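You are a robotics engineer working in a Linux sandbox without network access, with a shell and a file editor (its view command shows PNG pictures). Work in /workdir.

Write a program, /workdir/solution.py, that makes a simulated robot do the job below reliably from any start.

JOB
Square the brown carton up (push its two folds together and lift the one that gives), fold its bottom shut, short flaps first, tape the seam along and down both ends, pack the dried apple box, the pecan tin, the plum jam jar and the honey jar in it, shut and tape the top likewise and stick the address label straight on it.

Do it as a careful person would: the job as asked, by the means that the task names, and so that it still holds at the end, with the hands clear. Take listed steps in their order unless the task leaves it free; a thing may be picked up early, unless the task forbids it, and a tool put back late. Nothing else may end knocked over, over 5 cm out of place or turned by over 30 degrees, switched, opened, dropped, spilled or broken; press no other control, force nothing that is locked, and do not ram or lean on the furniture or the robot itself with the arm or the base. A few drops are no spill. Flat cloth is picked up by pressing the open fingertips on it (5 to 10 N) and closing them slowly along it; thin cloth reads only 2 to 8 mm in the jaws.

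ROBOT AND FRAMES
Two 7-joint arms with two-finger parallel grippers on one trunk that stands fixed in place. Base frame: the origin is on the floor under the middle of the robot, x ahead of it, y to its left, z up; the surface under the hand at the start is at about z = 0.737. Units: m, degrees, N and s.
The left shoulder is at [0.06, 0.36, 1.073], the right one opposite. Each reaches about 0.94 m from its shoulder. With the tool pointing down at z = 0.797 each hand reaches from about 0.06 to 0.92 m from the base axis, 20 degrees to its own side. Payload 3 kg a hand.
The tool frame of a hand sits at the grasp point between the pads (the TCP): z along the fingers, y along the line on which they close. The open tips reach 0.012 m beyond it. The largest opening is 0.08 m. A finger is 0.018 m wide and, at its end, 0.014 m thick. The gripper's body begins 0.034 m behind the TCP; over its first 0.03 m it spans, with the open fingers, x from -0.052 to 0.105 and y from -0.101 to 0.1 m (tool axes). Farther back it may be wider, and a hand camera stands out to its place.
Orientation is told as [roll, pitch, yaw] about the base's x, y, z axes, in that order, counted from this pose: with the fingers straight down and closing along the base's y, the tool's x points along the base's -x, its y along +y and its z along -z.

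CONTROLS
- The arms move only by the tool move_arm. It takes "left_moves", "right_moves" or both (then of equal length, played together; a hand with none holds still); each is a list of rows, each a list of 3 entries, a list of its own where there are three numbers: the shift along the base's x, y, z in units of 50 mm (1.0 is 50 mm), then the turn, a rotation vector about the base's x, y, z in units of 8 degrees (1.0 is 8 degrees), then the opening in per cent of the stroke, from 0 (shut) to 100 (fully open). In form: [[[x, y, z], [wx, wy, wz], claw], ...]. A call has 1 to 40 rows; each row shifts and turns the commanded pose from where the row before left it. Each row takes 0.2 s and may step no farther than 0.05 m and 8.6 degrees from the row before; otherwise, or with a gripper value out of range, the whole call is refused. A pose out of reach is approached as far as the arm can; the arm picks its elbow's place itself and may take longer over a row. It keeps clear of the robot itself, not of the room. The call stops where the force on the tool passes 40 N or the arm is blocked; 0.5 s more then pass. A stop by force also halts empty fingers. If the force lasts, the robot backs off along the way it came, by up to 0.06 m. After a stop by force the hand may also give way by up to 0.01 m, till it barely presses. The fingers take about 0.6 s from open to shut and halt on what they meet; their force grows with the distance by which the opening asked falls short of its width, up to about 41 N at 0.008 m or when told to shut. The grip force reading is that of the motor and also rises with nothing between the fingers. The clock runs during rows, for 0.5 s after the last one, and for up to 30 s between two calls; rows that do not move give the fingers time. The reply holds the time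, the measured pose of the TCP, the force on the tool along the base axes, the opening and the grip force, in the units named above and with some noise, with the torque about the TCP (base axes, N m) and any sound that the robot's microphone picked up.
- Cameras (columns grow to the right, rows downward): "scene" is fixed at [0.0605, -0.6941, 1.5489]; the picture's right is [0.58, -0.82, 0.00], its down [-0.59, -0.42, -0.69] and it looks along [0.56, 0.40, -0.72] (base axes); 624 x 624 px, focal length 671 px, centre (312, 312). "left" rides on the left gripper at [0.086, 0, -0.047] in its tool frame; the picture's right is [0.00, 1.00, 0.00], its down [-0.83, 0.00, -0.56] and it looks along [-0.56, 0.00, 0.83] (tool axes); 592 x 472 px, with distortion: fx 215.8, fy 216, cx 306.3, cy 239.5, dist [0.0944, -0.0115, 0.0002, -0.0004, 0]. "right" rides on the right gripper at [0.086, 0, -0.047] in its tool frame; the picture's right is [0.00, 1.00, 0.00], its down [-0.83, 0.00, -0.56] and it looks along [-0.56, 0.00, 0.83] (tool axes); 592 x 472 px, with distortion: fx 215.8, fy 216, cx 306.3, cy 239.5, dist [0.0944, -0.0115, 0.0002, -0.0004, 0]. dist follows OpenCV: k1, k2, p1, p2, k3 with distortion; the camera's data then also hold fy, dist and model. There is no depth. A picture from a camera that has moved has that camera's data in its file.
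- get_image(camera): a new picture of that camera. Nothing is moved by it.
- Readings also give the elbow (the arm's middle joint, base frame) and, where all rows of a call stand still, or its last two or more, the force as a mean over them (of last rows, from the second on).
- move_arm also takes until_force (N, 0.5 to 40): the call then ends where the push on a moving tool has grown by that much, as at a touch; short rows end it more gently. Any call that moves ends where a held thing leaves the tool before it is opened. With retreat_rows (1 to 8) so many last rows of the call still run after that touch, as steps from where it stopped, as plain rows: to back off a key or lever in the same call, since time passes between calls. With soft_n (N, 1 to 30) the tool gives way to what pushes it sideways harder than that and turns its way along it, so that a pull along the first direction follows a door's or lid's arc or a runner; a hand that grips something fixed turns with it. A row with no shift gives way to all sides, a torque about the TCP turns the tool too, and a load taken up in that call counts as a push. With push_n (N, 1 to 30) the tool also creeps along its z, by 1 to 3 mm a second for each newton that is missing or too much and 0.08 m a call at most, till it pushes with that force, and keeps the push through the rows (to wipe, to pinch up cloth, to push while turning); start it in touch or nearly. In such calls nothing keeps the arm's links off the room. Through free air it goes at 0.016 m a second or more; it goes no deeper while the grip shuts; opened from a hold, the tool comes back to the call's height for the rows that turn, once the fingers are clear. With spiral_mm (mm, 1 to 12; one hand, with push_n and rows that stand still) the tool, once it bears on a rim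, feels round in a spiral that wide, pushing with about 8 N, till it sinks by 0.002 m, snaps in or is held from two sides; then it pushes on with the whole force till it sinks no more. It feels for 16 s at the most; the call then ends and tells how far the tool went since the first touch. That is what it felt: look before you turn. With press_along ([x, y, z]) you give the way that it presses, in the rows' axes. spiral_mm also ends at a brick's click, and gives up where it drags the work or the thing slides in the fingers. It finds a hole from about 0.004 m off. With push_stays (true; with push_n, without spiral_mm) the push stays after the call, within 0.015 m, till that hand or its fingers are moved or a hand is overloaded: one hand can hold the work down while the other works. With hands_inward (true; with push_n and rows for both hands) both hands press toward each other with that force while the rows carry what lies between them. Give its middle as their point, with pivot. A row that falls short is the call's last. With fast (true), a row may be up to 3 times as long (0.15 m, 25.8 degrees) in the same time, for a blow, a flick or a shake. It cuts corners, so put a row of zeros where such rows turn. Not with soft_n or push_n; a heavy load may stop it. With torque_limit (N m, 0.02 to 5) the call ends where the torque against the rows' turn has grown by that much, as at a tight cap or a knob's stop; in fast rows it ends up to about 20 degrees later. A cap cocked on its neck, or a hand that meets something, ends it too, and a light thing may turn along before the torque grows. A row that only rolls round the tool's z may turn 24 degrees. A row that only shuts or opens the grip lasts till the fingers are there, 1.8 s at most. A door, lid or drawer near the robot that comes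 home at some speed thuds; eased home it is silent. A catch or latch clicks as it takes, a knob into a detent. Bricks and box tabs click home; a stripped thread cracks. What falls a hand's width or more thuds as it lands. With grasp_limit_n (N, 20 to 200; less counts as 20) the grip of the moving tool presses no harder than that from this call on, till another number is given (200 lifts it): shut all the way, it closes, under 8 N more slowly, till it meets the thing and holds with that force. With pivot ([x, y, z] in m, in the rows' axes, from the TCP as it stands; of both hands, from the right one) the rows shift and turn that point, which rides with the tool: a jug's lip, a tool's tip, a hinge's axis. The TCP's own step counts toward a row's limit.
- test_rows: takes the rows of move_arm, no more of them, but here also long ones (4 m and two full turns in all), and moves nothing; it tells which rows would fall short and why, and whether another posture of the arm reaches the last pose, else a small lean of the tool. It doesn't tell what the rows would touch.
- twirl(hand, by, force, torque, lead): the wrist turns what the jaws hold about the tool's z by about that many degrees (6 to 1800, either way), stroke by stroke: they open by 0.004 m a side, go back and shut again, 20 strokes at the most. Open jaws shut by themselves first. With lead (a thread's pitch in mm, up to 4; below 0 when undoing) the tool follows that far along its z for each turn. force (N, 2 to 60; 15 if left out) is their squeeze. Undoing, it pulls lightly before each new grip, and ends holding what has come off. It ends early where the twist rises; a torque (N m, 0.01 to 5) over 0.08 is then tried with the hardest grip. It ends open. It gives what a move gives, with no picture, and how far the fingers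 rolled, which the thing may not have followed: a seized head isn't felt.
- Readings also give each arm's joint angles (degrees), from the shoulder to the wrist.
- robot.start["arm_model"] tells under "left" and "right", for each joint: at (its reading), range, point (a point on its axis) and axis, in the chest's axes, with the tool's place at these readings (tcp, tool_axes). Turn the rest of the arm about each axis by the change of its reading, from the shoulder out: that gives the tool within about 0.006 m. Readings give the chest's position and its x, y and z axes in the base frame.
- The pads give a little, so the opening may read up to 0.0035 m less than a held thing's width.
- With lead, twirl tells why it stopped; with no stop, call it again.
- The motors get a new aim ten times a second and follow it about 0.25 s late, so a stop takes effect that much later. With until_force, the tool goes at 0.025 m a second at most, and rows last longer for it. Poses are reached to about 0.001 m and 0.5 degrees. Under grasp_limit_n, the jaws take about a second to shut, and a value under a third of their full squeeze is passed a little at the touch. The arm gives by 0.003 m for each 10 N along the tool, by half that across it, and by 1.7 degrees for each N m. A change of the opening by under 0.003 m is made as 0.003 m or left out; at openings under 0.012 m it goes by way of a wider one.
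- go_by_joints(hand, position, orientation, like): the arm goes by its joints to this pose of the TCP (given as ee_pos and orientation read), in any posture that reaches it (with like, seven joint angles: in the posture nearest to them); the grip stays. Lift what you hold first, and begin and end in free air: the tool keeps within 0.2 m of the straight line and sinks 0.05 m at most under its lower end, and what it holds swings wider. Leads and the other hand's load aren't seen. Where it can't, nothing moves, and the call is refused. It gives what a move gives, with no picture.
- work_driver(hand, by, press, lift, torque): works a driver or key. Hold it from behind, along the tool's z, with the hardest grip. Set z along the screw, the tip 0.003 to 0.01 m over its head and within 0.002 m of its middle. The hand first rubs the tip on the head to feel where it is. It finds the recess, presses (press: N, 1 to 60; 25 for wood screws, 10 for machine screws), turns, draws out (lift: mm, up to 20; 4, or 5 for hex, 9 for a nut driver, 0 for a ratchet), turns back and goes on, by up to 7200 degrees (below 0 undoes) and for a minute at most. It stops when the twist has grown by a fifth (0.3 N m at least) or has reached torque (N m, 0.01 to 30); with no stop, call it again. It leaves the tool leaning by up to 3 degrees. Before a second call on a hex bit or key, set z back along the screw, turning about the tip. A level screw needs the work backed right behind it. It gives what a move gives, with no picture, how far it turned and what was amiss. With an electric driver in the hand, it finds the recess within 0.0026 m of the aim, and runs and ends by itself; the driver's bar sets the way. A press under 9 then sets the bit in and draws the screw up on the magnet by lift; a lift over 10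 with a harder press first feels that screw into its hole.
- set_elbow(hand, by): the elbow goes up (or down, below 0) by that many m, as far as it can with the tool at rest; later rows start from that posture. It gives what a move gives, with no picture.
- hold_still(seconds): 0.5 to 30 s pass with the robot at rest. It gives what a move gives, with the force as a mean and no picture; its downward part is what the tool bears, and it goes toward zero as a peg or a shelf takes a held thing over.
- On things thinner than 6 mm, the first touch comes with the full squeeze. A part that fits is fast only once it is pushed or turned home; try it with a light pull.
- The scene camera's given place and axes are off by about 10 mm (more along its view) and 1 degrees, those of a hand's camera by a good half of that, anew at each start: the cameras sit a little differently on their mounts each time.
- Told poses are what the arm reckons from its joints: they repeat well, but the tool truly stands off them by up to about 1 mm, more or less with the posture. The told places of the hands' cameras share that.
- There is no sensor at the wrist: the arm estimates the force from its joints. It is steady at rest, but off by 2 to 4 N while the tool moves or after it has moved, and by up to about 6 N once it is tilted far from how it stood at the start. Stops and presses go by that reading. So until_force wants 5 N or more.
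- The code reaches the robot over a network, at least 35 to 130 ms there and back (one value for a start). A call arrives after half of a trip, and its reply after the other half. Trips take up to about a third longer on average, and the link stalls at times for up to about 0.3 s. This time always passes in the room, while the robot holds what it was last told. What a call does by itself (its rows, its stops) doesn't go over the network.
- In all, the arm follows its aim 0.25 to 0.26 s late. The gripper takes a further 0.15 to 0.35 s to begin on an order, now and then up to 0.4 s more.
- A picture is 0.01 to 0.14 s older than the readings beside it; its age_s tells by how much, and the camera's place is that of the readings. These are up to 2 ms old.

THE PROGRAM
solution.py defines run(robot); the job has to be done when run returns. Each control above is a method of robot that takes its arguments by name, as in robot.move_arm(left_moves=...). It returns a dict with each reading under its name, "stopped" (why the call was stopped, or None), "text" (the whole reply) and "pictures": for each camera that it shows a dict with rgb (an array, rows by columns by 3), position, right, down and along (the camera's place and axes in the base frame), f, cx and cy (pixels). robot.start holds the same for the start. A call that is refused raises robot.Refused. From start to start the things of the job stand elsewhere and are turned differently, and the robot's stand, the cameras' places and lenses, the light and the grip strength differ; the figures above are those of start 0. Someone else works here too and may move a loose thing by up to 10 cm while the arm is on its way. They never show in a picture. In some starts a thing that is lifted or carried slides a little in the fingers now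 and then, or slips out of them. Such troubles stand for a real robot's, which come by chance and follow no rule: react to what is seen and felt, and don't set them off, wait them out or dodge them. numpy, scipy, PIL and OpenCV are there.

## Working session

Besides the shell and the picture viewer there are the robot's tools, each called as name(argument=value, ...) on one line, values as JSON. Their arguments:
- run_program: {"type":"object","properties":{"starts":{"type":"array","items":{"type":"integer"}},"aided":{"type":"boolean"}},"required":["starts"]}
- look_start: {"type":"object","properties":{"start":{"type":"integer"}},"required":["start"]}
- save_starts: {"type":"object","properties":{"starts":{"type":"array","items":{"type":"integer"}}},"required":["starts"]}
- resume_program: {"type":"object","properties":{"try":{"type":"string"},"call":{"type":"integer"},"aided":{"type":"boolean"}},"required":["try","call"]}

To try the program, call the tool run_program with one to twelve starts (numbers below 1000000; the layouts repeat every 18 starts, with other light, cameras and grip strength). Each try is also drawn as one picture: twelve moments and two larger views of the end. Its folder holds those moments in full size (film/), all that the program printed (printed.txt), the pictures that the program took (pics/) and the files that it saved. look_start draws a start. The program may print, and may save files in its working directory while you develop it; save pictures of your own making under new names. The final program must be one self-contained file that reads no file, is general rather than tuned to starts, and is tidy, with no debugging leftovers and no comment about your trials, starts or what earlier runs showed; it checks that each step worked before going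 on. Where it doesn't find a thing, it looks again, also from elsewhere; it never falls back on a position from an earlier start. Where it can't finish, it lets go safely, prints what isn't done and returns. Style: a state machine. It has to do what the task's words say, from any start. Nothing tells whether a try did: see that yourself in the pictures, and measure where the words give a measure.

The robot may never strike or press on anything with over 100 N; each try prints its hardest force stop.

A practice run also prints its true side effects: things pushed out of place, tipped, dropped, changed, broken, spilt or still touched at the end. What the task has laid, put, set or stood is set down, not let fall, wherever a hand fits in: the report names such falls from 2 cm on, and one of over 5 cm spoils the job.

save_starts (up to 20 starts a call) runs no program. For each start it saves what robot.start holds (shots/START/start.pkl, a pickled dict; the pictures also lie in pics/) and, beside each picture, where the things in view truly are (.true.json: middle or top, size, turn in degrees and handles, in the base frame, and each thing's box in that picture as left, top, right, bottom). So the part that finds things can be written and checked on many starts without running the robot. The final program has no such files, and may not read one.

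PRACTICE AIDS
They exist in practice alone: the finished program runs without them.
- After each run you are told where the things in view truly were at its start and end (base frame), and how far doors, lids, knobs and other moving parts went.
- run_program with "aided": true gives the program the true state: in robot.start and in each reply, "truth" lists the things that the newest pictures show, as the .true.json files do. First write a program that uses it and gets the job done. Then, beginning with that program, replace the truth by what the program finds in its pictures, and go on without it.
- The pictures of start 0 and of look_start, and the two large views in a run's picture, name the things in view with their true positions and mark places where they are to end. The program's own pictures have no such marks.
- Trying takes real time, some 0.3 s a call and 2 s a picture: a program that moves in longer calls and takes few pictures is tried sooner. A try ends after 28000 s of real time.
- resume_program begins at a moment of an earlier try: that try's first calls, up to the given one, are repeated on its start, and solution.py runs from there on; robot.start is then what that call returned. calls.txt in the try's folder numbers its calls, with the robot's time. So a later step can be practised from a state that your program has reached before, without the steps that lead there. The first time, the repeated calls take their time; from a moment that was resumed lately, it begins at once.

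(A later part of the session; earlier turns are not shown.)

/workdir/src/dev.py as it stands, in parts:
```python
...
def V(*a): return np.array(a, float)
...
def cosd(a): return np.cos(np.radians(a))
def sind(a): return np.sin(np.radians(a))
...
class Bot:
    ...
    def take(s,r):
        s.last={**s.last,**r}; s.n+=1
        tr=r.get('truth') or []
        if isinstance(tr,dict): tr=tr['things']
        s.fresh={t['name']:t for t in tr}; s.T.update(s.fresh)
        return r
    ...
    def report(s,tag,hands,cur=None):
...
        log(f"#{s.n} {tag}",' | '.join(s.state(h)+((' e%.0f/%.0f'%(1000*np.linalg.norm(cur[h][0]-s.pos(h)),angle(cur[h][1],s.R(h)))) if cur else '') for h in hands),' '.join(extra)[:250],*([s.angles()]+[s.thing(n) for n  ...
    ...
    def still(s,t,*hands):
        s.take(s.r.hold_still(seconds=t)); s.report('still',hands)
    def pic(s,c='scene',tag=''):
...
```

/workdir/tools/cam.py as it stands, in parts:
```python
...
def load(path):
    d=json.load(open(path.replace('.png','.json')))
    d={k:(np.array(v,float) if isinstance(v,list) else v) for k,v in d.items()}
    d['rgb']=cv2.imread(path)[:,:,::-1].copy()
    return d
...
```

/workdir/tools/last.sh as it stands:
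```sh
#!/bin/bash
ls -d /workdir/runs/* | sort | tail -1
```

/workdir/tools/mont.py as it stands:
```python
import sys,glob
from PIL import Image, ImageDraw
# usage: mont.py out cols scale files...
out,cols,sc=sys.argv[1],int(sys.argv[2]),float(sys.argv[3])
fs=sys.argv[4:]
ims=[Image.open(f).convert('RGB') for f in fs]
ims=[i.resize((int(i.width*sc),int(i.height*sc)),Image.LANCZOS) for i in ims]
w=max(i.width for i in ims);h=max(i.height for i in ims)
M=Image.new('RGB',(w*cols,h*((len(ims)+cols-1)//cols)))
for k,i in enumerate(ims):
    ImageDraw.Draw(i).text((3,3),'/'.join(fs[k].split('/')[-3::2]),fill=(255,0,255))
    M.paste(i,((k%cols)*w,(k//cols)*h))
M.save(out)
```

View /workdir/view/a.png

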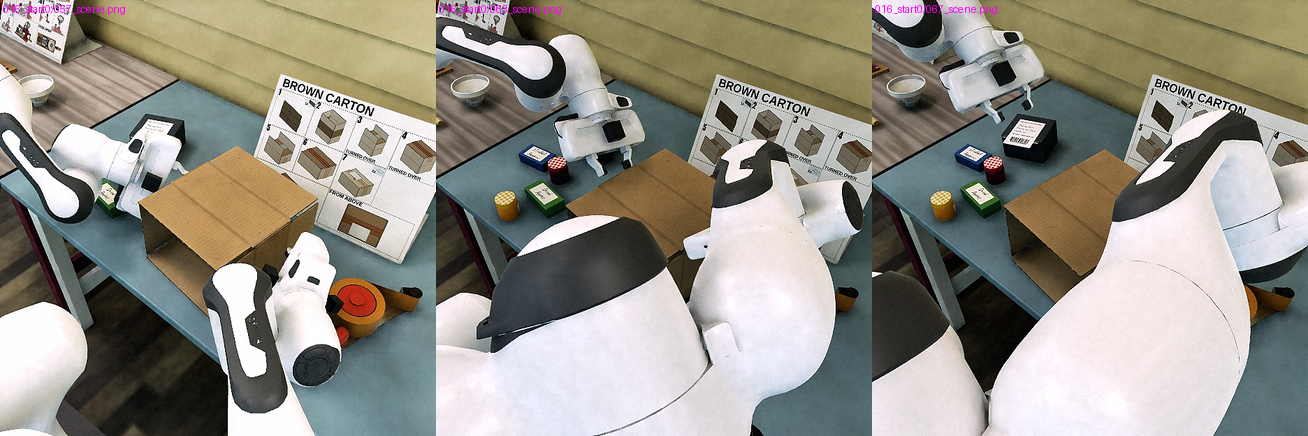

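```bash
cd /workdir && ls && cat src/dev.py && ls runs
```

```text
exp
pics
runs
shots
solution.py
src
start0
tools
view
import numpy as np, cv2, json, pickle, os
from scipy.spatial.transform import Rotation as Rot
np.set_printoptions(precision=4, suppress=True, linewidth=200)
DOWN = np.diag([-1.0, 1.0, -1.0])
X,Y,Z = np.eye(3)
def rot(a, deg):
    a = np.asarray(a, float)
    return Rot.from_rotvec(a/np.linalg.norm(a)*np.radians(deg)).as_matrix()
def rpy2R(o): return Rot.from_euler('xyz', o, degrees=True).as_matrix() @ DOWN
def R2rpy(R): return Rot.from_matrix(R @ DOWN).as_euler('xyz', degrees=True)
def V(*a): return np.array(a, float)
def unit(v): return np.array(v,float)/np.linalg.norm(v)
def cosd(a): return np.cos(np.radians(a))
def sind(a): return np.sin(np.radians(a))
def tool(z, x):
    z=unit(z); x=unit(x-z*(z@x)); return np.array([x,np.cross(z,x),z]).T
def angle(A,B): return np.degrees(Rot.from_matrix(A@B.T).magnitude())
CAM = V(0.086,0,-0.047)
CAMR = np.array([[0,1,0],[-0.828,0,-0.561],[-0.561,0,0.828]]).T
def look_pose(c, target, down_hint):
    a = unit(np.array(target,float)-c)
    d = np.array(down_hint,float); d = unit(d-a*(a@d))
    R = Rot.from_matrix(np.array([np.cross(d,a),d,a]).T @ CAMR.T).as_matrix()
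    return np.array(c)-R@CAM, R
def log(*a):
    with open('log.txt','a') as f: print(*a,file=f)
H=('left','right')
class Bot:
    def __init__(s, robot):
        s.r = robot; s.last = robot.start; s.n=0; s.T={}
        s.claw = {h: min(100, robot.start[h+'_grip_width']/0.08*100) if robot.start[h+'_gripper_force']<8 else 0 for h in H}
        s.take(robot.start); s.n=0
    def take(s,r):
        s.last={**s.last,**r}; s.n+=1
        tr=r.get('truth') or []
        if isinstance(tr,dict): tr=tr['things']
        s.fresh={t['name']:t for t in tr}; s.T.update(s.fresh)
        return r
    def pos(s, h): return np.array(s.last[h+'_ee_pos'])
    def R(s, h): return rpy2R(s.last[h+'_orientation'])
    def F(s, h): return np.array(s.last[h+'_force'])
    def state(s,h):
        l=s.last
        f=lambda v,k=1,d=0: ','.join('%.*f'%(d,x*k) for x in v)
        return f"{h[0].upper()} {f(l[h+'_ee_pos'],1000)} o{f(l[h+'_orientation'])} F{f(l[h+'_force'],1,1)} w{l[h+'_grip_width']*1000:.1f}"+(f" M{f(l[h+'_moment'],1,2)}" if s.moments else '')
    moments=False
    def angles(s):
        return ' '.join(''.join(w[0] for w in n.split()[2:])+'=%d'%t['now'] for n,t in sorted(s.fresh.items()) if 'now' in t and 'carton' in n and abs(t['now'])>=1 and 'back wall' not in n)
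    def thing(s,n):
        t=s.fresh.get(n)
        return f"{n.split()[-1]}:{t['centre']} y{t['yaw']:.0f} t{t['tilt']}" if t else ''
    def path(s, step=0.04, turn=7.5, claw=None, tag='', **kw):
        P={h:kw.pop(h) for h in H if h in kw}
        P={h:([v] if isinstance(v,tuple) else list(v)) for h,v in P.items()}
        if claw is not None:
            for h in P: s.claw[h]=claw[h] if isinstance(claw,dict) else claw
        cur={h:(s.pos(h),s.R(h)) for h in P}; seq=[]
        for k in range(max(len(v) for v in P.values())):
            nx={h:P[h][min(k,len(P[h])-1)] for h in P}
            nx={h:(cur[h][0] if v[0] is None else np.array(v[0],float),cur[h][1] if v[1] is None else v[1]) for h,v in nx.items()}
            n=int(max([1]+[np.ceil(np.linalg.norm(nx[h][0]-cur[h][0])/step-1e-6) for h in P]+[np.ceil(angle(nx[h][1],cur[h][1])/turn-1e-6) for h in P]))
            for i in range(1,n+1):
                seq.append({h:(cur[h][0]+(nx[h][0]-cur[h][0])*i/n, Rot.from_rotvec(Rot.from_matrix(nx[h][1]@cur[h][1].T).as_rotvec()*i/n).as_matrix()@cur[h][1]) for h in P})
            cur=nx
        for a in range(0,len(seq),40):
            rows={}
            for h in P:
                p,R=s.pos(h),s.R(h); rr=[]
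                for q in seq[a:a+40]:
                    dp=(q[h][0]-p); dr=Rot.from_matrix(q[h][1]@R.T).as_rotvec()
                    dp*=min(1,0.0495/(np.linalg.norm(dp)+1e-9)); dr*=min(1,np.radians(8.5)/(np.linalg.norm(dr)+1e-9))
                    rr.append([(dp/0.05).tolist(),(np.degrees(dr)/8).tolist(),float(s.claw[h])]); p=p+dp; R=Rot.from_rotvec(dr).as_matrix()@R
                rows[h+'_moves']=rr
            s.take(s.r.move_arm(**rows,**kw))
            if s.last['stopped']: break
        s.report(tag,P,cur)
        return s.last
    def report(s,tag,hands,cur=None):
        extra=[l for l in s.last['text'].split('\n') if not l.startswith(('left_','right_','chest','t:')) and 'joints allow' not in l and 'stops so far' not in l]
        log(f"#{s.n} {tag}",' | '.join(s.state(h)+((' e%.0f/%.0f'%(1000*np.linalg.norm(cur[h][0]-s.pos(h)),angle(cur[h][1],s.R(h)))) if cur else '') for h in hands),' '.join(extra)[:250],*([s.angles()]+[s.thing(n) for n in s.watch] if s.verbose else []))
    verbose=False
    def move(s,h,p=None,R=None,**kw): return s.path(**{h:(p,R)},**kw)
    def grip(s,claw,*hands,**kw):
        for h in hands: s.claw[h]=claw
        s.take(s.r.move_arm(**{h+'_moves':[[[0,0,0],[0,0,0],claw]]*2 for h in hands},**kw)); s.report('grip',hands)
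    def still(s,t,*hands):
        s.take(s.r.hold_still(seconds=t)); s.report('still',hands)
    def pic(s,c='scene',tag=''):
        r=s.take(s.r.get_image(camera=c)); log(f"#{s.n} pic {c} {tag}",s.angles(),*[s.thing(n) for n in s.watch]); return r['pictures'][c]
    watch=['brown carton']
    def joints(s,h): return s.last[h+'_joint angles']
002_start0
003_start0
004_start0
005_start0
006_start0
007_start0
008_start0
009_start0
010_start0
011_start0
012_start0
013_start0
014_start0
015_start0
016_start0
```

```bash
cd /workdir && cat exp/e1.py exp/e3.py exp/e5.py
```

```text
def run(robot):
    b=Bot(robot); b.verbose=True
    c=V(*b.T['brown carton']['centre']); z0=c[2]-0.002
    yaw=-100.3; u=V(cosd(yaw),sind(yaw),0); f=np.cross(Z,u)   # u: to the right, f: forward
    o=V(c[0],c[1],z0)
    hinge=o+u*(0.12-0.012)+Z*0.004
    def pose(th,comp,lean,sh):
        r=cosd(th)*u+sind(th)*Z; t=sind(th)*u-cosd(th)*Z
        n=cosd(lean)*u+sind(lean)*Z; zt=sind(lean)*u-cosd(lean)*Z
        P=hinge+(0.17-comp)*r+sh*u
        out=max(0.004*(t@n),0.004*n[2])
        return (P+n*(0.009+out)-zt*0.003,tool(zt,n))
    def stop(lean,sh):
        n=-cosd(lean)*u+sind(lean)*Z; zt=-sind(lean)*u-cosd(lean)*Z
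        corner=hinge-u*(0.24-sh)+Z*(-0.002+0.016*max(0,-sind(lean)))
        return (corner+n*0.009-zt*0.012,tool(zt,n))
    p,R=pose(2,-0.02,15,0); pl,Rl=stop(-3,0)
    b.path(left=(pl+Z*0.1,Rl),right=(p+Z*0.1,R),claw=50)
    b.path(left=(pl,Rl),right=(p,R),step=0.02)
    b.path(right=pose(2,0.011,15,0),step=0.003); b.pic()
    b.path(right=[pose(6,0.013,15,0),pose(10,0.015,15,0)],step=0.005)
    b.path(right=[pose(20,0.005,15,0),pose(30,0.002,20,0)],step=0.01)
    for th,ll,sh in ((40,-5,0.03),(50,-10,0.06),(60,-17,0.08),(70,-17,0.08),(75,-17,0.08)):
        b.path(right=pose(th,0.001,35,sh),left=stop(ll,sh),step=0.01)
    b.pic(); b.pic('left')
    b.path(left=stop(-17,0.04),step=0.005)
    b.move('left',b.pos('left')+Z*0.1);b.move('left',pl-u*0.2+Z*0.2); b.pic()
    for th in (80,90,100,110,120,130):
        b.path(right=pose(th,0.002,35,0.08),step=0.01,tag=str(th))
    b.pic()
    for th in (120,110,100,90,80):
        b.path(right=pose(th,0.0,35,0.08),step=0.01,tag=str(th))
    b.move('right',b.pos('right')+u*0.05,step=0.004);b.pic()
    b.still(5); b.pic()
def run(robot):
    b=Bot(robot); b.verbose=True
    yaw=-100.3; u=V(cosd(yaw),sind(yaw),0); f=np.cross(Z,u)
    o=V(0.611,-0.296,0.737)
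    R=tool(-Z*cosd(15)+u*sind(15),-u)
    def top(th,comp):
        return (o-u*0.085+0.17*(cosd(th)*u+sind(th)*Z)+Z*(0.008+0.014-comp),R)
    b.path(left=top(77,-0.06))
    b.path(left=top(77,-0.005),step=0.02)
    b.path(left=[top(77,0.001)]*5,push_n=15,push_stays=True,press_along=[0,0,-1])
    b.move('right',b.pos('right')+u*0.03+Z*0.02,step=0.02)
    b.path(left=[top(th,0.001) for th in (80,85,90)],step=0.01,push_n=15,push_stays=True,press_along=[0,0,-1])
    b.move('right',o+u*0.15-f*0.2+Z*0.25,rpy2R([0,0,20]))
    b.pic('right')
    b.path(left=[top(th,0.001) for th in (95,100,105,110,115)],step=0.01,push_n=10,push_stays=True,press_along=[0,0,-1])
    for mx in (160,):
        b.path(left=[top(th,0.001) for th in np.linspace(120,mx,6)],step=0.015,tag=str(mx))
        b.still(2,'left')
        for a in (150,140,130,120,110,100,90):
            if a<mx: b.path(left=[top(a+5,-0.002),top(a,-0.003)],step=0.015,tag=str(a))
        b.path(left=top(90,-0.03))
        b.pic('right')
    b.still(20); b.pic()
def run(robot):
    b=Bot(robot); b.verbose=True
    yaw=-101.9; u=V(cosd(yaw),sind(yaw),0); f=np.cross(Z,u)
    C=V(0.6015,-0.3135,0.826)
    def hand(P,n,r,g=45):
        R=tool(cosd(g)*n-sind(g)*r,-(cosd(g)*r+sind(g)*n)); return (P-R@V(-0.009,0,0.012),R)
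    def both(C,Q,gap):
        r=Q@(cosd(-55)*Z+sind(-55)*f); uu=Q@u; c=C+Q@(Z*0.015)
        return dict(left=hand(c-uu*(0.124+gap),uu,r),right=hand(c+uu*(0.124+gap),-uu,r))
    I=np.eye(3)
    b.path(left=(b.pos('left')+Z*0.05,None),right=(V(0.42,-0.5,1.0),None))
    b.path(**both(C+Z*0.18,I,0.04),claw=70)
    b.path(**both(C,I,0.02),step=0.02); b.pic('left'); b.pic()
    log(b.joints('left'),b.joints('right'))
    b.path(**both(C,I,0.0),step=0.005)
    k=dict(push_n=8,hands_inward=True)
    b.path(left=[(None,None)]*8,right=[(None,None)]*8,**k)
    E=V(0.56,-0.30,0)
    seq=[]
    for ph in np.linspace(0,90,19):
        c=C+(E-C)*ph/90; c[2]=0.737+0.1355*sind(ph)+0.089*cosd(ph)+0.012
        seq.append(both(c,rot(-u,ph),0))
    d={h:b.pos(h)-both(C,I,0)[h][0] for h in H}; log(d)
    b.path(**{h:[(q[h][0]+d[h],q[h][1]) for q in seq] for h in H},step=0.015,**k); b.pic('left'); b.pic()
    log(b.joints('left'),b.joints('right'))
    b.path(**{h:(b.pos(h)-Z*0.012,None) for h in H},step=0.003,**k)
    E[2]=0.737+0.1355
    b.path(**both(E,rot(-u,90),0.03),step=0.01)
    b.path(**both(E+Z*0.15,rot(-u,55),0.08))
    b.pic(); 
    for n,t in b.fresh.items():
        if 'carton' in n: log(n,t.get('centre'),t.get('pivot'),t.get('now'))
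```

View /workdir/start0/pics/000_scene.png

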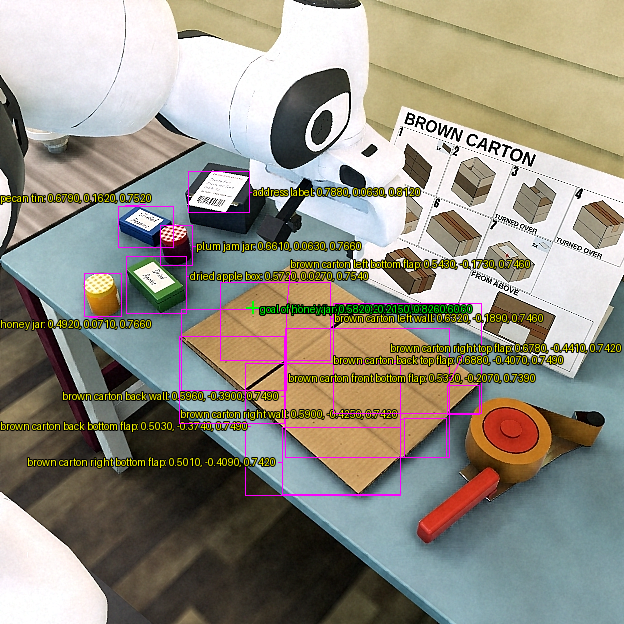

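```bash
cd /workdir && cat exp/e4.py; python3 -c "
import json
t=json.load(open('shots/0/pics/000_scene.true.json'))
print(type(t))
for k in (t if isinstance(t,list) else t.get('things')): print(k)
print({k:v for k,v in t.items() if k!='things'} if isinstance(t,dict) else '')
"; ls view runs/016_start0 runs/016_start0/*/; cat tools/cam.py
```

```text
def run(robot):
    b=Bot(robot); b.verbose=True; b.moments=True; b.watch=['red tape gun','brown carton']
    c=V(0.584,-0.607,0.766); gx=V(cosd(-16),sind(-16),0); gy=np.cross(Z,gx)
    g=V(-0.052,-0.0175); roller=V(0.1415,-0.0505)
    R=tool(-Z,-gx); p=c+g[0]*gx+g[1]*gy
    r=V(-(roller[0]-g[0]),roller[1]-g[1],0)
    b.move('right',p+Z*0.1,R,claw=60); b.pic('right'); b.move('right',p,R,step=0.02); b.move('right',p,R)
    b.grip(0,'right'); b.still(1,'right'); b.pic('right')
    b.move('right',p+Z*0.03,R,step=0.01); b.still(2,'right'); b.pic('right'); b.pic()
    b.move('right',p+Z*0.2,R,step=0.02); b.still(5,'right')
    def at(P,e):
        R=tool(Y,V(-cosd(e),0,sind(e))); return (P-R@r,R)
    b.path(right=at(V(0.68,-0.40,0.86),60),step=0.03,turn=5); b.pic('right'); b.pic()
    log(b.joints('right'))
    RL=tool(V(0,-0.2,-1),Y)
    b.move('left',V(0.62,-0.25,0.85),RL,claw=100); b.move('left',V(0.62,-0.25,0.768),RL,step=0.02)
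    b.path(left=[(None,None)]*5,push_n=10,push_stays=True)
    b.pic('left')
    b.path(right=at(V(0.68,-0.40,0.775),60),step=0.02); b.pic('left')
    for z in (0.768,0.764,0.760,0.756):
        b.path(right=at(V(0.68,-0.40,z),60),step=0.02)
    b.pic('left')
    for x in (0.67,0.65,0.60):
        b.path(right=at(V(x,-0.40,0.756),60),step=0.005); b.pic('left')
    b.path(right=at(V(0.60,-0.40,0.80),60),step=0.005); b.pic('left'); b.pic()
    b.path(right=at(V(0.56,-0.40,0.80),60),step=0.005); b.pic('left')
    for e in (90,120,135,150,165):
        b.path(right=[at(V(0.56,-0.40,0.80),e-10),at(V(0.56,-0.40,0.80),e)],step=0.01,tag=str(e)); b.pic('left')
    b.pic('right'); b.pic()
<class 'dict'>
{'name': 'brown carton', 'centre': [0.626, -0.223, 0.739], 'size': [0.24, 0.101, 0.004], 'yaw': -100.0, 'tilt': 0, 'foot_top_z': [0.737, 0.741]}
{'name': 'dried apple box', 'centre': [0.572, 0.027, 0.754], 'size': [0.105, 0.052, 0.034], 'yaw': -103.0, 'tilt': 0, 'foot_top_z': [0.737, 0.771], 'box': [126, 256, 186, 313]}
{'name': 'brown carton inside', 'top': [0.582, -0.215, 0.826], 'size': [0.228, 0.158], 'yaw': -100.0}
{'name': 'pecan tin', 'centre': [0.679, 0.162, 0.752], 'size': [0.09, 0.054, 0.03], 'yaw': -87.0, 'tilt': 0, 'foot_top_z': [0.737, 0.767], 'box': [118, 206, 173, 247]}
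{'name': 'plum jam jar', 'centre': [0.661, 0.063, 0.766], 'size': [0.051, 0.051, 0.057], 'yaw': 106.0, 'tilt': 0, 'foot_top_z': [0.737, 0.794], 'box': [160, 225, 192, 265]}
{'name': 'honey jar', 'centre': [0.492, 0.071, 0.766], 'size': [0.051, 0.051, 0.057], 'yaw': 81.0, 'tilt': 0, 'foot_top_z': [0.737, 0.794], 'box': [84, 273, 121, 316]}
{'name': 'address label', 'centre': [0.788, 0.063, 0.812], 'size': [0.076, 0.114, 0.0], 'yaw': -72.0, 'tilt': 0, 'foot_top_z': [0.812, 0.813], 'box': [188, 171, 249, 212]}
{'name': 'brown carton back wall', 'centre': [0.596, -0.39, 0.749], 'moves': 'turns', 'axis': [-0.98, 0.18, 0.0], 'pivot': [0.575, -0.509, 0.747], 'now': 178.0, 'shut_open': [90.0, 0.0], 'box': [285, 328, 449, 457]}
{'name': 'brown carton back bottom flap', 'centre': [0.503, -0.374, 0.749], 'handles': [[0.462, -0.406, 0.749]], 'moves': 'turns', 'axis': [-0.18, -0.98, 0.0], 'pivot': [0.546, -0.382, 0.749], 'now': 0.0, 'shut_open': [90.0, 0.0], 'box': [245, 363, 400, 495]}
{'name': 'brown carton right wall', 'centre': [0.59, -0.425, 0.742], 'moves': 'turns', 'axis': [-0.98, 0.18, 0.0], 'pivot': [0.605, -0.341, 0.741], 'now': 2.0, 'shut_open': [90.0, 0.0], 'box': [404, 418, 446, 457]}
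{'name': 'brown carton right bottom flap', 'centre': [0.501, -0.409, 0.742], 'handles': [[0.472, -0.376, 0.741]], 'moves': 'turns', 'axis': [0.18, 0.98, -0.03], 'pivot': [0.544, -0.417, 0.742], 'now': -0.0, 'shut_open': [90.0, 0.0], 'box': [282, 427, 400, 494]}
{'name': 'brown carton back top flap', 'centre': [0.688, -0.407, 0.749], 'handles': [[0.722, -0.413, 0.749]], 'moves': 'turns', 'axis': [0.18, 0.98, 0.0], 'pivot': [0.646, -0.399, 0.749], 'now': 0.0, 'shut_open': [90.0, 0.0], 'box': [333, 303, 481, 413]}
{'name': 'brown carton front bottom flap', 'centre': [0.533, -0.207, 0.739], 'handles': [[0.506, -0.162, 0.739]], 'moves': 'turns', 'axis': [0.18, 0.98, 0.0], 'pivot': [0.576, -0.214, 0.739], 'now': 0.0, 'shut_open': [90.0, 0.0], 'box': [179, 336, 284, 423]}
{'name': 'brown carton left wall', 'centre': [0.632, -0.189, 0.746], 'moves': 'turns', 'axis': [-0.98, 0.18, 0.0], 'pivot': [0.617, -0.272, 0.747], 'now': 2.0, 'shut_open': [90.0, 0.0], 'box': [220, 282, 330, 360]}
{'name': 'brown carton right top flap', 'centre': [0.678, -0.441, 0.742], 'handles': [[0.712, -0.447, 0.742]], 'moves': 'turns', 'axis': [-0.18, -0.98, 0.03], 'pivot': [0.636, -0.433, 0.742], 'now': -0.0, 'shut_open': [90.0, 0.0], 'box': [447, 385, 479, 414]}
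{'name': 'brown carton left bottom flap', 'centre': [0.543, -0.173, 0.746], 'handles': [[0.504, -0.194, 0.747]], 'moves': 'turns', 'axis': [-0.18, -0.98, 0.03], 'pivot': [0.586, -0.18, 0.746], 'now': 0.0, 'shut_open': [90.0, 0.0], 'box': [181, 309, 286, 390]}
{'time_s': 0.0}
runs/016_start0:
calls.txt
film
film.png
log.txt
pics
printed.txt
solution.py

runs/016_start0/film/:
00_23s.png
01_28s.png
02_35s.png
03_45s.png
04_51s.png
05_73s.png
06_73s.png
07_80s.png
08_80s.png
09_88s.png
10_92s.png
11_92s.png

runs/016_start0/pics/:
051_scene.json
051_scene.png
056_left.json
056_left.png
057_scene.json
057_scene.png
062_left.json
062_left.png
063_scene.json
063_scene.png
067_scene.json
067_scene.png

view:
a.png
all0.png
all1.png
import json, numpy as np, cv2
def load(path):
    d=json.load(open(path.replace('.png','.json')))
    d={k:(np.array(v,float) if isinstance(v,list) else v) for k,v in d.items()}
    d['rgb']=cv2.imread(path)[:,:,::-1].copy()
    return d
def project(p,X):
    X=np.asarray(X,float)-p['position']
    z=X@p['along']; x=X@p['right']/z; y=X@p['down']/z
    if 'dist' in p:
        k1,k2,p1,p2,k3=p['dist']; r2=x*x+y*y; g=1+k1*r2+k2*r2*r2+k3*r2**3
        bad=(r2>5)|(z<0)
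        x,y=x*g+2*p1*x*y+p2*(r2+2*x*x), y*g+p1*(r2+2*y*y)+2*p2*x*y
        x=np.where(bad,99,x)
    return np.stack([p['cx']+p['f']*x,p['cy']+p.get('fy',p['f'])*y],-1)
def rectify(p,o,ex,ey,xr,yr,res,grid=0.01):
    xs=np.arange(xr[0],xr[1],res); ys=np.arange(yr[1],yr[0],-res)
    X=np.array(o)+xs[None,:,None]*np.array(ex)+ys[:,None,None]*np.array(ey)
    uv=project(p,X).astype(np.float32)
    im=cv2.remap(p['rgb'],uv[...,0],uv[...,1],cv2.INTER_CUBIC)
    if grid:
        ov=im.copy()
        for g in np.arange(np.ceil(xr[0]/grid),xr[1]/grid):
            c=int(round((g*grid-xr[0])/res)); cv2.line(ov,(c,0),(c,len(ys)),(255,255,255),1)
            if g%2==0: cv2.putText(im,str(int(round(g*grid*1000))),(c-10,12),0,0.4,(255,0,255),1);cv2.putText(ov,str(int(round(g*grid*1000))),(c-10,12),0,0.4,(255,0,255),1)
        for g in np.arange(np.ceil(yr[0]/grid),yr[1]/grid):
            c=int(round((yr[1]-g*grid)/res)); cv2.line(ov,(0,c),(len(xs),c),(255,255,255),1)
            if g%2==0: cv2.putText(im,str(int(round(g*grid*1000))),(0,c+4),0,0.4,(255,0,255),1);cv2.putText(ov,str(int(round(g*grid*1000))),(0,c+4),0,0.4,(255,0,255),1)
        im=cv2.addWeighted(im,0.7,ov,0.3,0)
    return im
def save(path,im): cv2.imwrite(path,im[:,:,::-1] if im.ndim==3 else im)
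```

```bash
cd /workdir && cat runs/016_start0/log.txt | cut -c1-330; cat runs/016_start0/calls.txt | tail -18 | cut -c1-200
```

```text
#1  L 626,-213,1009 o-0,-15,-100 F0.1,-1.6,0.2 w40.0 e0/0 | R 420,-500,1001 o0,0,20 F-0.3,0.5,-2.1 w40.0 e1/0  bbf=-1 lbf=1 ltf=1 lw=88 rw=88 carton:[0.602, -0.311, 0.739] y-102 t0
#2  L 637,-138,1022 o64,-24,-141 F0.8,-3.9,0.1 w56.0 e0/0 | R 563,-487,1021 o-64,-24,118 F0.1,0.7,-0.4 w56.0 e2/0  bbf=-1 lbf=1 ltf=1 lw=88 rw=88 carton:[0.602, -0.311, 0.739] y-102 t0
#3  L 633,-158,842 o64,-24,-141 F-0.6,-3.5,1.2 w56.0 e1/0 | R 567,-468,843 o-64,-24,117 F1.6,0.7,0.3 w56.0 e0/0  bbf=-1 lbf=1 ltf=1 lw=88 rw=88 carton:[0.602, -0.311, 0.739] y-102 t0
#4 pic left  bbf=-1 lbf=1 ltf=1 lw=88 rw=88 carton:[0.602, -0.311, 0.739] y-102 t0
#5 pic scene  bbf=-1 lbf=1 ltf=1 lw=88 rw=88 carton:[0.602, -0.311, 0.739] y-102 t0
[3.4, 71.1, 41.5, 95.6, -30.7, -27.3, -90.1] [75.5, -79.7, -117.4, 144.4, -25.1, -2.2, -144.4]
#6  L 629,-177,842 o63,-24,-141 F0.1,-1.4,0.5 w56.0 e1/0 | R 571,-449,842 o-64,-24,117 F1.6,-1.6,-1.0 w56.0 e0/0  bbf=-1 lbf=1 ltf=1 lw=88 rw=88 carton:[0.603, -0.312, 0.739] y-102 t0
#7  L 629,-178,841 o63,-24,-141 F1.9,5.9,0.6 w56.0 e1/1 | R 572,-449,842 o-63,-24,117 F0.8,-10.8,-0.4 w56.0 e0/0  bbf=-1 lbf=1 ltf=1 lw=89 rw=89 carton:[0.603, -0.313, 0.739] y-101 t0
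{'left': array([ 0.0006, -0.0007, -0.0008]), 'right': array([ 0.0003,  0.    , -0.0001])}
#8  L 617,-176,926 o-22,-44,-86 F-0.3,1.2,3.9 w56.0 e43/20 | R 562,-441,925 o22,-44,62 F-3.4,-2.5,3.5 w55.7 e42/20 stopped in row 18 (right hand): the force on the tool passed its limit at 48 N (the readings are from after the stop); the commanded pose is now the measured one lbf=1 ltf=1 lw=88 rw=88 carton:[0.586, -0.305, 0.739]
#9 pic left  lbf=1 ltf=1 lw=88 rw=88 carton:[0.586, -0.305, 0.739] y-101 t0
#10 pic scene  lbf=1 ltf=1 lw=88 rw=88 carton:[0.586, -0.305, 0.739] y-101 t0
[-1.8, 66.0, 58.0, 77.0, -3.7, 48.9, -63.0] [90.0, -46.8, -108.2, 124.4, 0.8, 57.3, -89.0]
#11  L 619,-178,923 o-21,-45,-86 F0.1,5.9,20.5 w55.2 e10/1 | R 564,-441,923 o20,-45,63 F-4.6,-6.5,33.2 w54.6 e10/1  lbf=1 ltf=1 lw=88 rw=88 carton:[0.586, -0.305, 0.74] y-101 t1
#12  L 623,-175,921 o-21,-44,-85 F3.3,5.9,6.0 w55.4 e61/20 | R 567,-444,921 o21,-44,62 F2.2,-8.2,0.7 w55.7 e58/20 stopped in row 2 (right hand): the force on the tool passed its limit at 48 N (the readings are from after the stop); the commanded pose is now the measured one lbf=1 ltf=1 lw=88 rw=88 carton:[0.589, -0.303, 0.74] y-
#13  L 613,-90,1034 o-0,-45,-102 F-0.5,-1.2,-1.9 w56.0 e4/1 | R 524,-514,1033 o0,-45,78 F0.8,1.6,0.6 w56.0 e4/0  lbf=1 ltf=1 lw=86 rw=86 carton:[0.588, -0.303, 0.739] y-102 t0
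#14 pic scene  lbf=1 ltf=1 lw=86 rw=86 carton:[0.588, -0.303, 0.739] y-102 t0
brown carton [0.588, -0.303, 0.739] None None
brown carton right wall [0.56, -0.427, 0.826] [0.562, -0.42, 0.741] 86.5
brown carton left wall [0.613, -0.189, 0.826] [0.611, -0.196, 0.911] 86.5
brown carton right bottom flap [0.472, -0.408, 0.825] [0.515, -0.417, 0.825] 0.0
brown carton left bottom flap [0.525, -0.171, 0.826] [0.567, -0.179, 0.826] 1.2
brown carton back wall [0.585, -0.313, 0.912] [0.56, -0.431, 0.91] 93.5
brown carton right top flap [0.648, -0.447, 0.825] [0.606, -0.437, 0.825] 0.0
brown carton back bottom flap [0.494, -0.293, 0.913] [0.536, -0.302, 0.912] -0.9
brown carton left top flap [0.7, -0.209, 0.826] [0.658, -0.199, 0.826] 1.1
brown carton back top flap [0.677, -0.333, 0.912] [0.635, -0.324, 0.912] 0.0
35 52.0 s move_arm
36 52.1 s get_image
37 72.6 s hold_still
38 72.7 s get_image
39 74.1 s move_arm
40 77.4 s move_arm
41 80.0 s move_arm
42 80.0 s get_image
43 80.1 s get_image
44 81.4 s move_arm
45 83.8 s move_arm
46 87.8 s move_arm
47 87.8 s get_image
48 87.9 s get_image
49 89.2 s move_arm
50 90.1 s move_arm
51 91.7 s move_arm
52 91.8 s get_image
```

```bash
cd /workdir && python3 tools/mont.py view/a.png 2 1 runs/016_start0/pics/056_left.png runs/016_start0/pics/057_scene.png
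```

```text
(no output)
```

View /workdir/view/a.png

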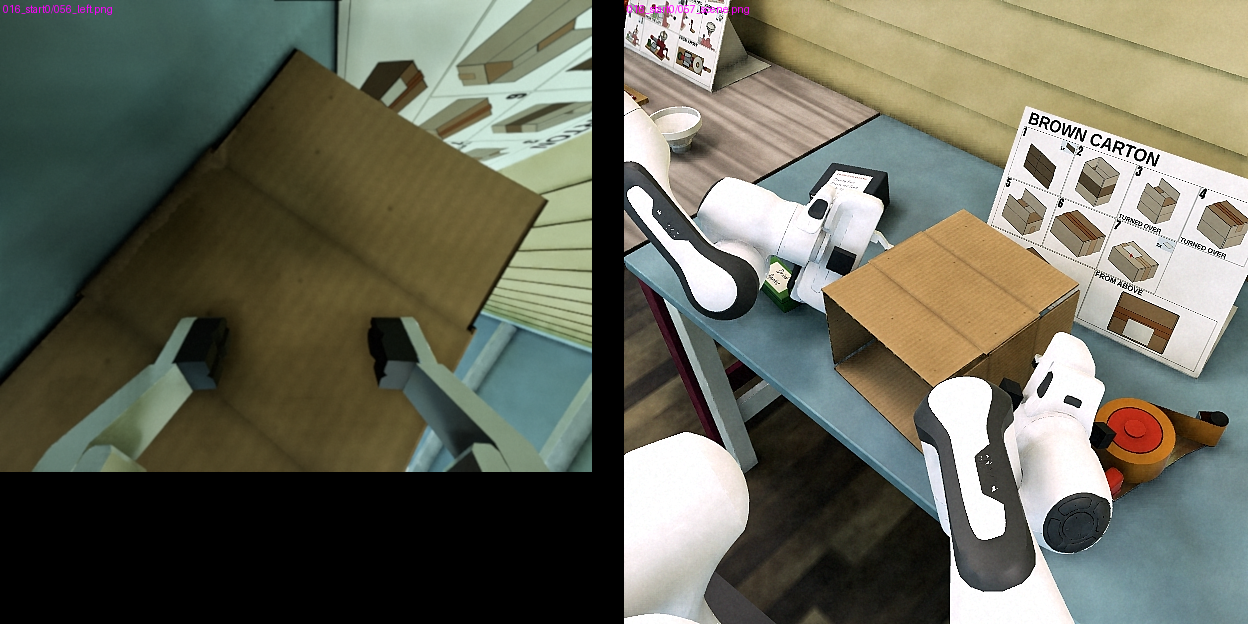

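```bash
cd /workdir && cat > exp/e6.py <<'EOF'
def run(robot):
    b=Bot(robot); b.verbose=True
    yaw=-101.5; u=V(cosd(yaw),sind(yaw),0); f=np.cross(Z,u)
    b.pic()
    def rows(dl,dr,n=1,**k):
        b.take(robot.move_arm(left_moves=[[(dl/n/0.05).tolist(),[0,0,0],70]]*n,right_moves=[[(dr/n/0.05).tolist(),[0,0,0],70]]*n,**k)); b.report('r',H)
    for i in range(3): rows(u*0.001,-u*0.001)
    for i in range(3): rows(Z*0.005,Z*0.005,2)
    b.still(3,*H)
    rows(Z*0.03,Z*0.03,3)
    rows(Z*0.02,Z*0.02,4,push_n=10,hands_inward=True)
    rows(Z*0.02,Z*0.02,4,push_n=10,hands_inward=True)
    b.still(3,*H)
    b.pic()
EOF
cat src/dev.py exp/e6.py > solution.py
```

```text
(no output)
```

resume_program(try="016_start0", call=44, aided=true)

```text
start 0: the program ran to its end; ended at 98 s after 13 calls; force stops 0; side effects: pp carton right is still touched; pp carton left is still touched; picture: runs/017_start0/film.png
truly, at the start (base frame, m): brown carton middle [0.626, -0.223, 0.739], turned -100.0 degrees; dried apple box middle [0.572, 0.027, 0.754], turned -103.0 degrees; brown carton inside top [0.582, -0.215, 0.826], turned -100.0 degrees; pecan tin middle [0.679, 0.162, 0.752], turned -87.0 degrees; plum jam jar middle [0.661, 0.063, 0.766], turned 106.0 degrees; honey jar middle [0.492, 0.071, 0.766], turned 81.0 degrees; address label middle [0.788, 0.063, 0.812], turned -72.0 degrees; brown carton back wall middle [0.596, -0.39, 0.749], turned to 178.0 degrees (shut 90.0, open 0.0); brown carton back bottom flap middle [0.503, -0.374, 0.749], turned to 0.0 degrees (shut 90.0, open 0.0); brown carton right wall middle [0.59, -0.425, 0.742], turned to 2.0 degrees (shut 90.0, open 0.0); brown carton right bottom flap middle [0.501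, -0.409, 0.742], turned to -0.0 degrees (shut 90.0, open 0.0); brown carton back top flap middle [0.688, -0.407, 0.749], turned to 0.0 degrees (shut 90.0, open 0.0); brown carton front bottom flap middle [0.533, -0.207, 0.739], turned to 0.0 degrees (shut 90.0, open 0.0); brown carton left wall middle [0.632, -0.189, 0.746], turned to 2.0 degrees (shut 90.0, open 0.0); brown carton right top flap middle [0.678, -0.441, 0.742], turned to -0.0 degrees (shut 90.0, open 0.0); brown carton left bottom flap middle [0.543, -0.173, 0.746], turned to 0.0 degrees (shut 90.0, open 0.0)
truly, at the end (base frame, m): brown carton middle [0.602, -0.312, 0.739], turned -102.0 degrees; dried apple box middle [0.572, 0.028, 0.754], turned -104.0 degrees; pecan tin middle [0.679, 0.162, 0.752], turned -87.0 degrees; plum jam jar middle [0.661, 0.063, 0.766], turned 106.0 degrees; honey jar middle [0.492, 0.071, 0.766], turned 81.0 degrees; brown carton left wall middle [0.627, -0.194, 0.826], turned to 89.4 degrees (shut 90.0, open 0.0); brown carton right wall middle [0.578, -0.432, 0.826], turned to 89.4 degrees (shut 90.0, open 0.0); brown carton right bottom flap middle [0.49, -0.414, 0.826], turned to -0.0 degrees (shut 90.0, open 0.0); brown carton left bottom flap middle [0.538, -0.177, 0.826], turned to 1.2 degrees (shut 90.0, open 0.0); brown carton left top flap middle [0.715, -0.212, 0.826], turned to 1.2 degrees (shut 90.0, open 0.0); brown carton right top flap middle [0.666, -0.45, 0.826], turned to 0.0 degrees (shut 90.0, open 0.0); brown carton back wall middle [0.602, -0.314, 0.913], turned to 90.6 degrees (shut 90.0, open 0.0); brown carton back bottom flap middle [0.51, -0.295, 0.914], turned to -1.2 degrees (shut 90.0, open 0.0); brown carton back top flap middle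 [0.694, -0.333, 0.913], turned to 0.0 degrees (shut 90.0, open 0.0); red tape gun middle [0.584, -0.607, 0.766], turned -16.0 degrees; brown carton front bottom flap middle [0.51, -0.294, 0.739], turned to 0.2 degrees (shut 90.0, open 0.0)
truly, parts that move: brown carton back wall turns from 90 (shut) to 0 (open) degrees: 178 at the start, 90.5 to 178 on the way, 90.6 at the end; brown carton back bottom flap turns from 90 (shut) to 0 (open) degrees: 0 at the start, -1.2 to 0 on the way, -1.2 at the end; brown carton right wall turns from 90 (shut) to 0 (open) degrees: 2 at the start, 2 to 89.5 on the way, 89.4 at the end; brown carton right bottom flap turns from 90 (shut) to 0 (open) degrees: -0 at the start, -0 to -0 on the way, -0 at the end; brown carton back top flap turns from 90 (shut) to 0 (open) degrees: 0 at the start, 0 to 0 on the way, 0 at the end; brown carton front bottom flap turns from 90 (shut) to 0 (open) degrees: 0 at the start, 0 to 0.2 on the way, 0.2 at the end; brown carton left wall turns from 90 (shut) to 0 (open) degrees: 2 at the start, 2 to 89.5 on the way, 89.4 at the end; brown carton right top flap turns from 90 (shut) to 0 (open) degrees: -0 at the start, -0 to -0 on the way, 0 at the end
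```

```bash
cd /workdir && cat $(tools/last.sh)/log.txt | cut -c1-260
```

```text
#1 pic scene  bbf=-1 lbf=1 ltf=1 lw=88 rw=88 carton:[0.603, -0.312, 0.739] y-102 t0
#2 r L 629,-178,842 o63,-24,-141 F0.4,-0.4,-0.2 w56.0 | R 571,-449,842 o-64,-24,117 F0.5,-3.3,-1.7 w56.0  bbf=-1 lbf=1 ltf=1 lw=89 rw=89 carton:[0.603, -0.313, 0.739] y-101 t0
#3 r L 629,-178,842 o63,-24,-141 F0.6,1.3,-0.2 w56.0 | R 571,-449,842 o-64,-24,117 F0.3,-4.7,-1.6 w56.0  bbf=-1 lbf=1 ltf=1 lw=89 rw=89 carton:[0.603, -0.313, 0.739] y-101 t0
#4 r L 629,-178,842 o63,-24,-141 F1.3,3.3,0.0 w56.0 | R 571,-449,842 o-64,-24,117 F0.2,-6.6,-1.3 w56.0  bbf=-1 lbf=1 ltf=1 lw=89 rw=89 carton:[0.603, -0.313, 0.739] y-101 t0
#5 r L 629,-178,847 o63,-24,-141 F2.3,2.9,-0.7 w56.0 | R 572,-449,847 o-64,-24,117 F-0.7,-6.7,-1.8 w56.0  bbf=-1 lbf=1 ltf=1 lw=89 rw=89 carton:[0.603, -0.313, 0.739] y-101 t0
#6 r L 630,-178,852 o63,-24,-141 F1.0,1.9,-0.6 w56.0 | R 572,-449,852 o-63,-24,117 F0.7,-6.1,-2.9 w56.0  bbf=-1 lbf=1 ltf=1 lw=89 rw=89 carton:[0.603, -0.313, 0.739] y-101 t0
#7 r L 629,-178,857 o63,-24,-141 F1.9,2.8,0.1 w56.0 | R 571,-448,857 o-63,-24,117 F2.8,-6.7,-2.5 w56.0  bbf=-1 lbf=1 ltf=1 lw=89 rw=89 carton:[0.603, -0.313, 0.739] y-101 t0
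#8 still L 629,-178,857 o63,-24,-141 F1.9,3.0,-0.2 w56.0 | R 571,-449,857 o-63,-24,117 F2.8,-6.9,-2.7 w56.0  bbf=-1 lbf=1 ltf=1 lw=89 rw=89 carton:[0.603, -0.313, 0.739] y-101 t0
#9 r L 629,-178,886 o63,-24,-141 F0.1,3.5,-1.4 w56.0 | R 572,-449,887 o-63,-24,117 F-0.6,-7.0,-3.6 w56.0  bbf=-1 lbf=1 ltf=1 lw=89 rw=89 carton:[0.603, -0.313, 0.739] y-101 t0
#10 r L 630,-178,906 o63,-23,-141 F2.7,8.8,0.0 w56.0 | R 572,-448,907 o-63,-24,117 F-0.2,-11.6,-0.8 w56.0  bbf=-1 lbf=1 ltf=1 lw=89 rw=89 carton:[0.602, -0.312, 0.739] y-102 t0
#11 r L 629,-178,926 o63,-23,-141 F1.6,8.7,-0.3 w56.0 | R 572,-448,927 o-63,-24,117 F2.5,-11.8,-3.2 w56.0  bbf=-1 lbf=1 ltf=1 lw=89 rw=89 carton:[0.602, -0.312, 0.739] y-102 t0
#12 still L 630,-179,927 o63,-23,-141 F1.8,8.1,-0.4 w56.0 | R 572,-448,927 o-63,-24,117 F2.5,-11.5,-3.3 w56.0  bbf=-1 lbf=1 ltf=1 lw=89 rw=89 carton:[0.602, -0.312, 0.739] y-102 t0
#13 pic scene  bbf=-1 lbf=1 ltf=1 lw=89 rw=89 carton:[0.602, -0.312, 0.739] y-102 t0
```

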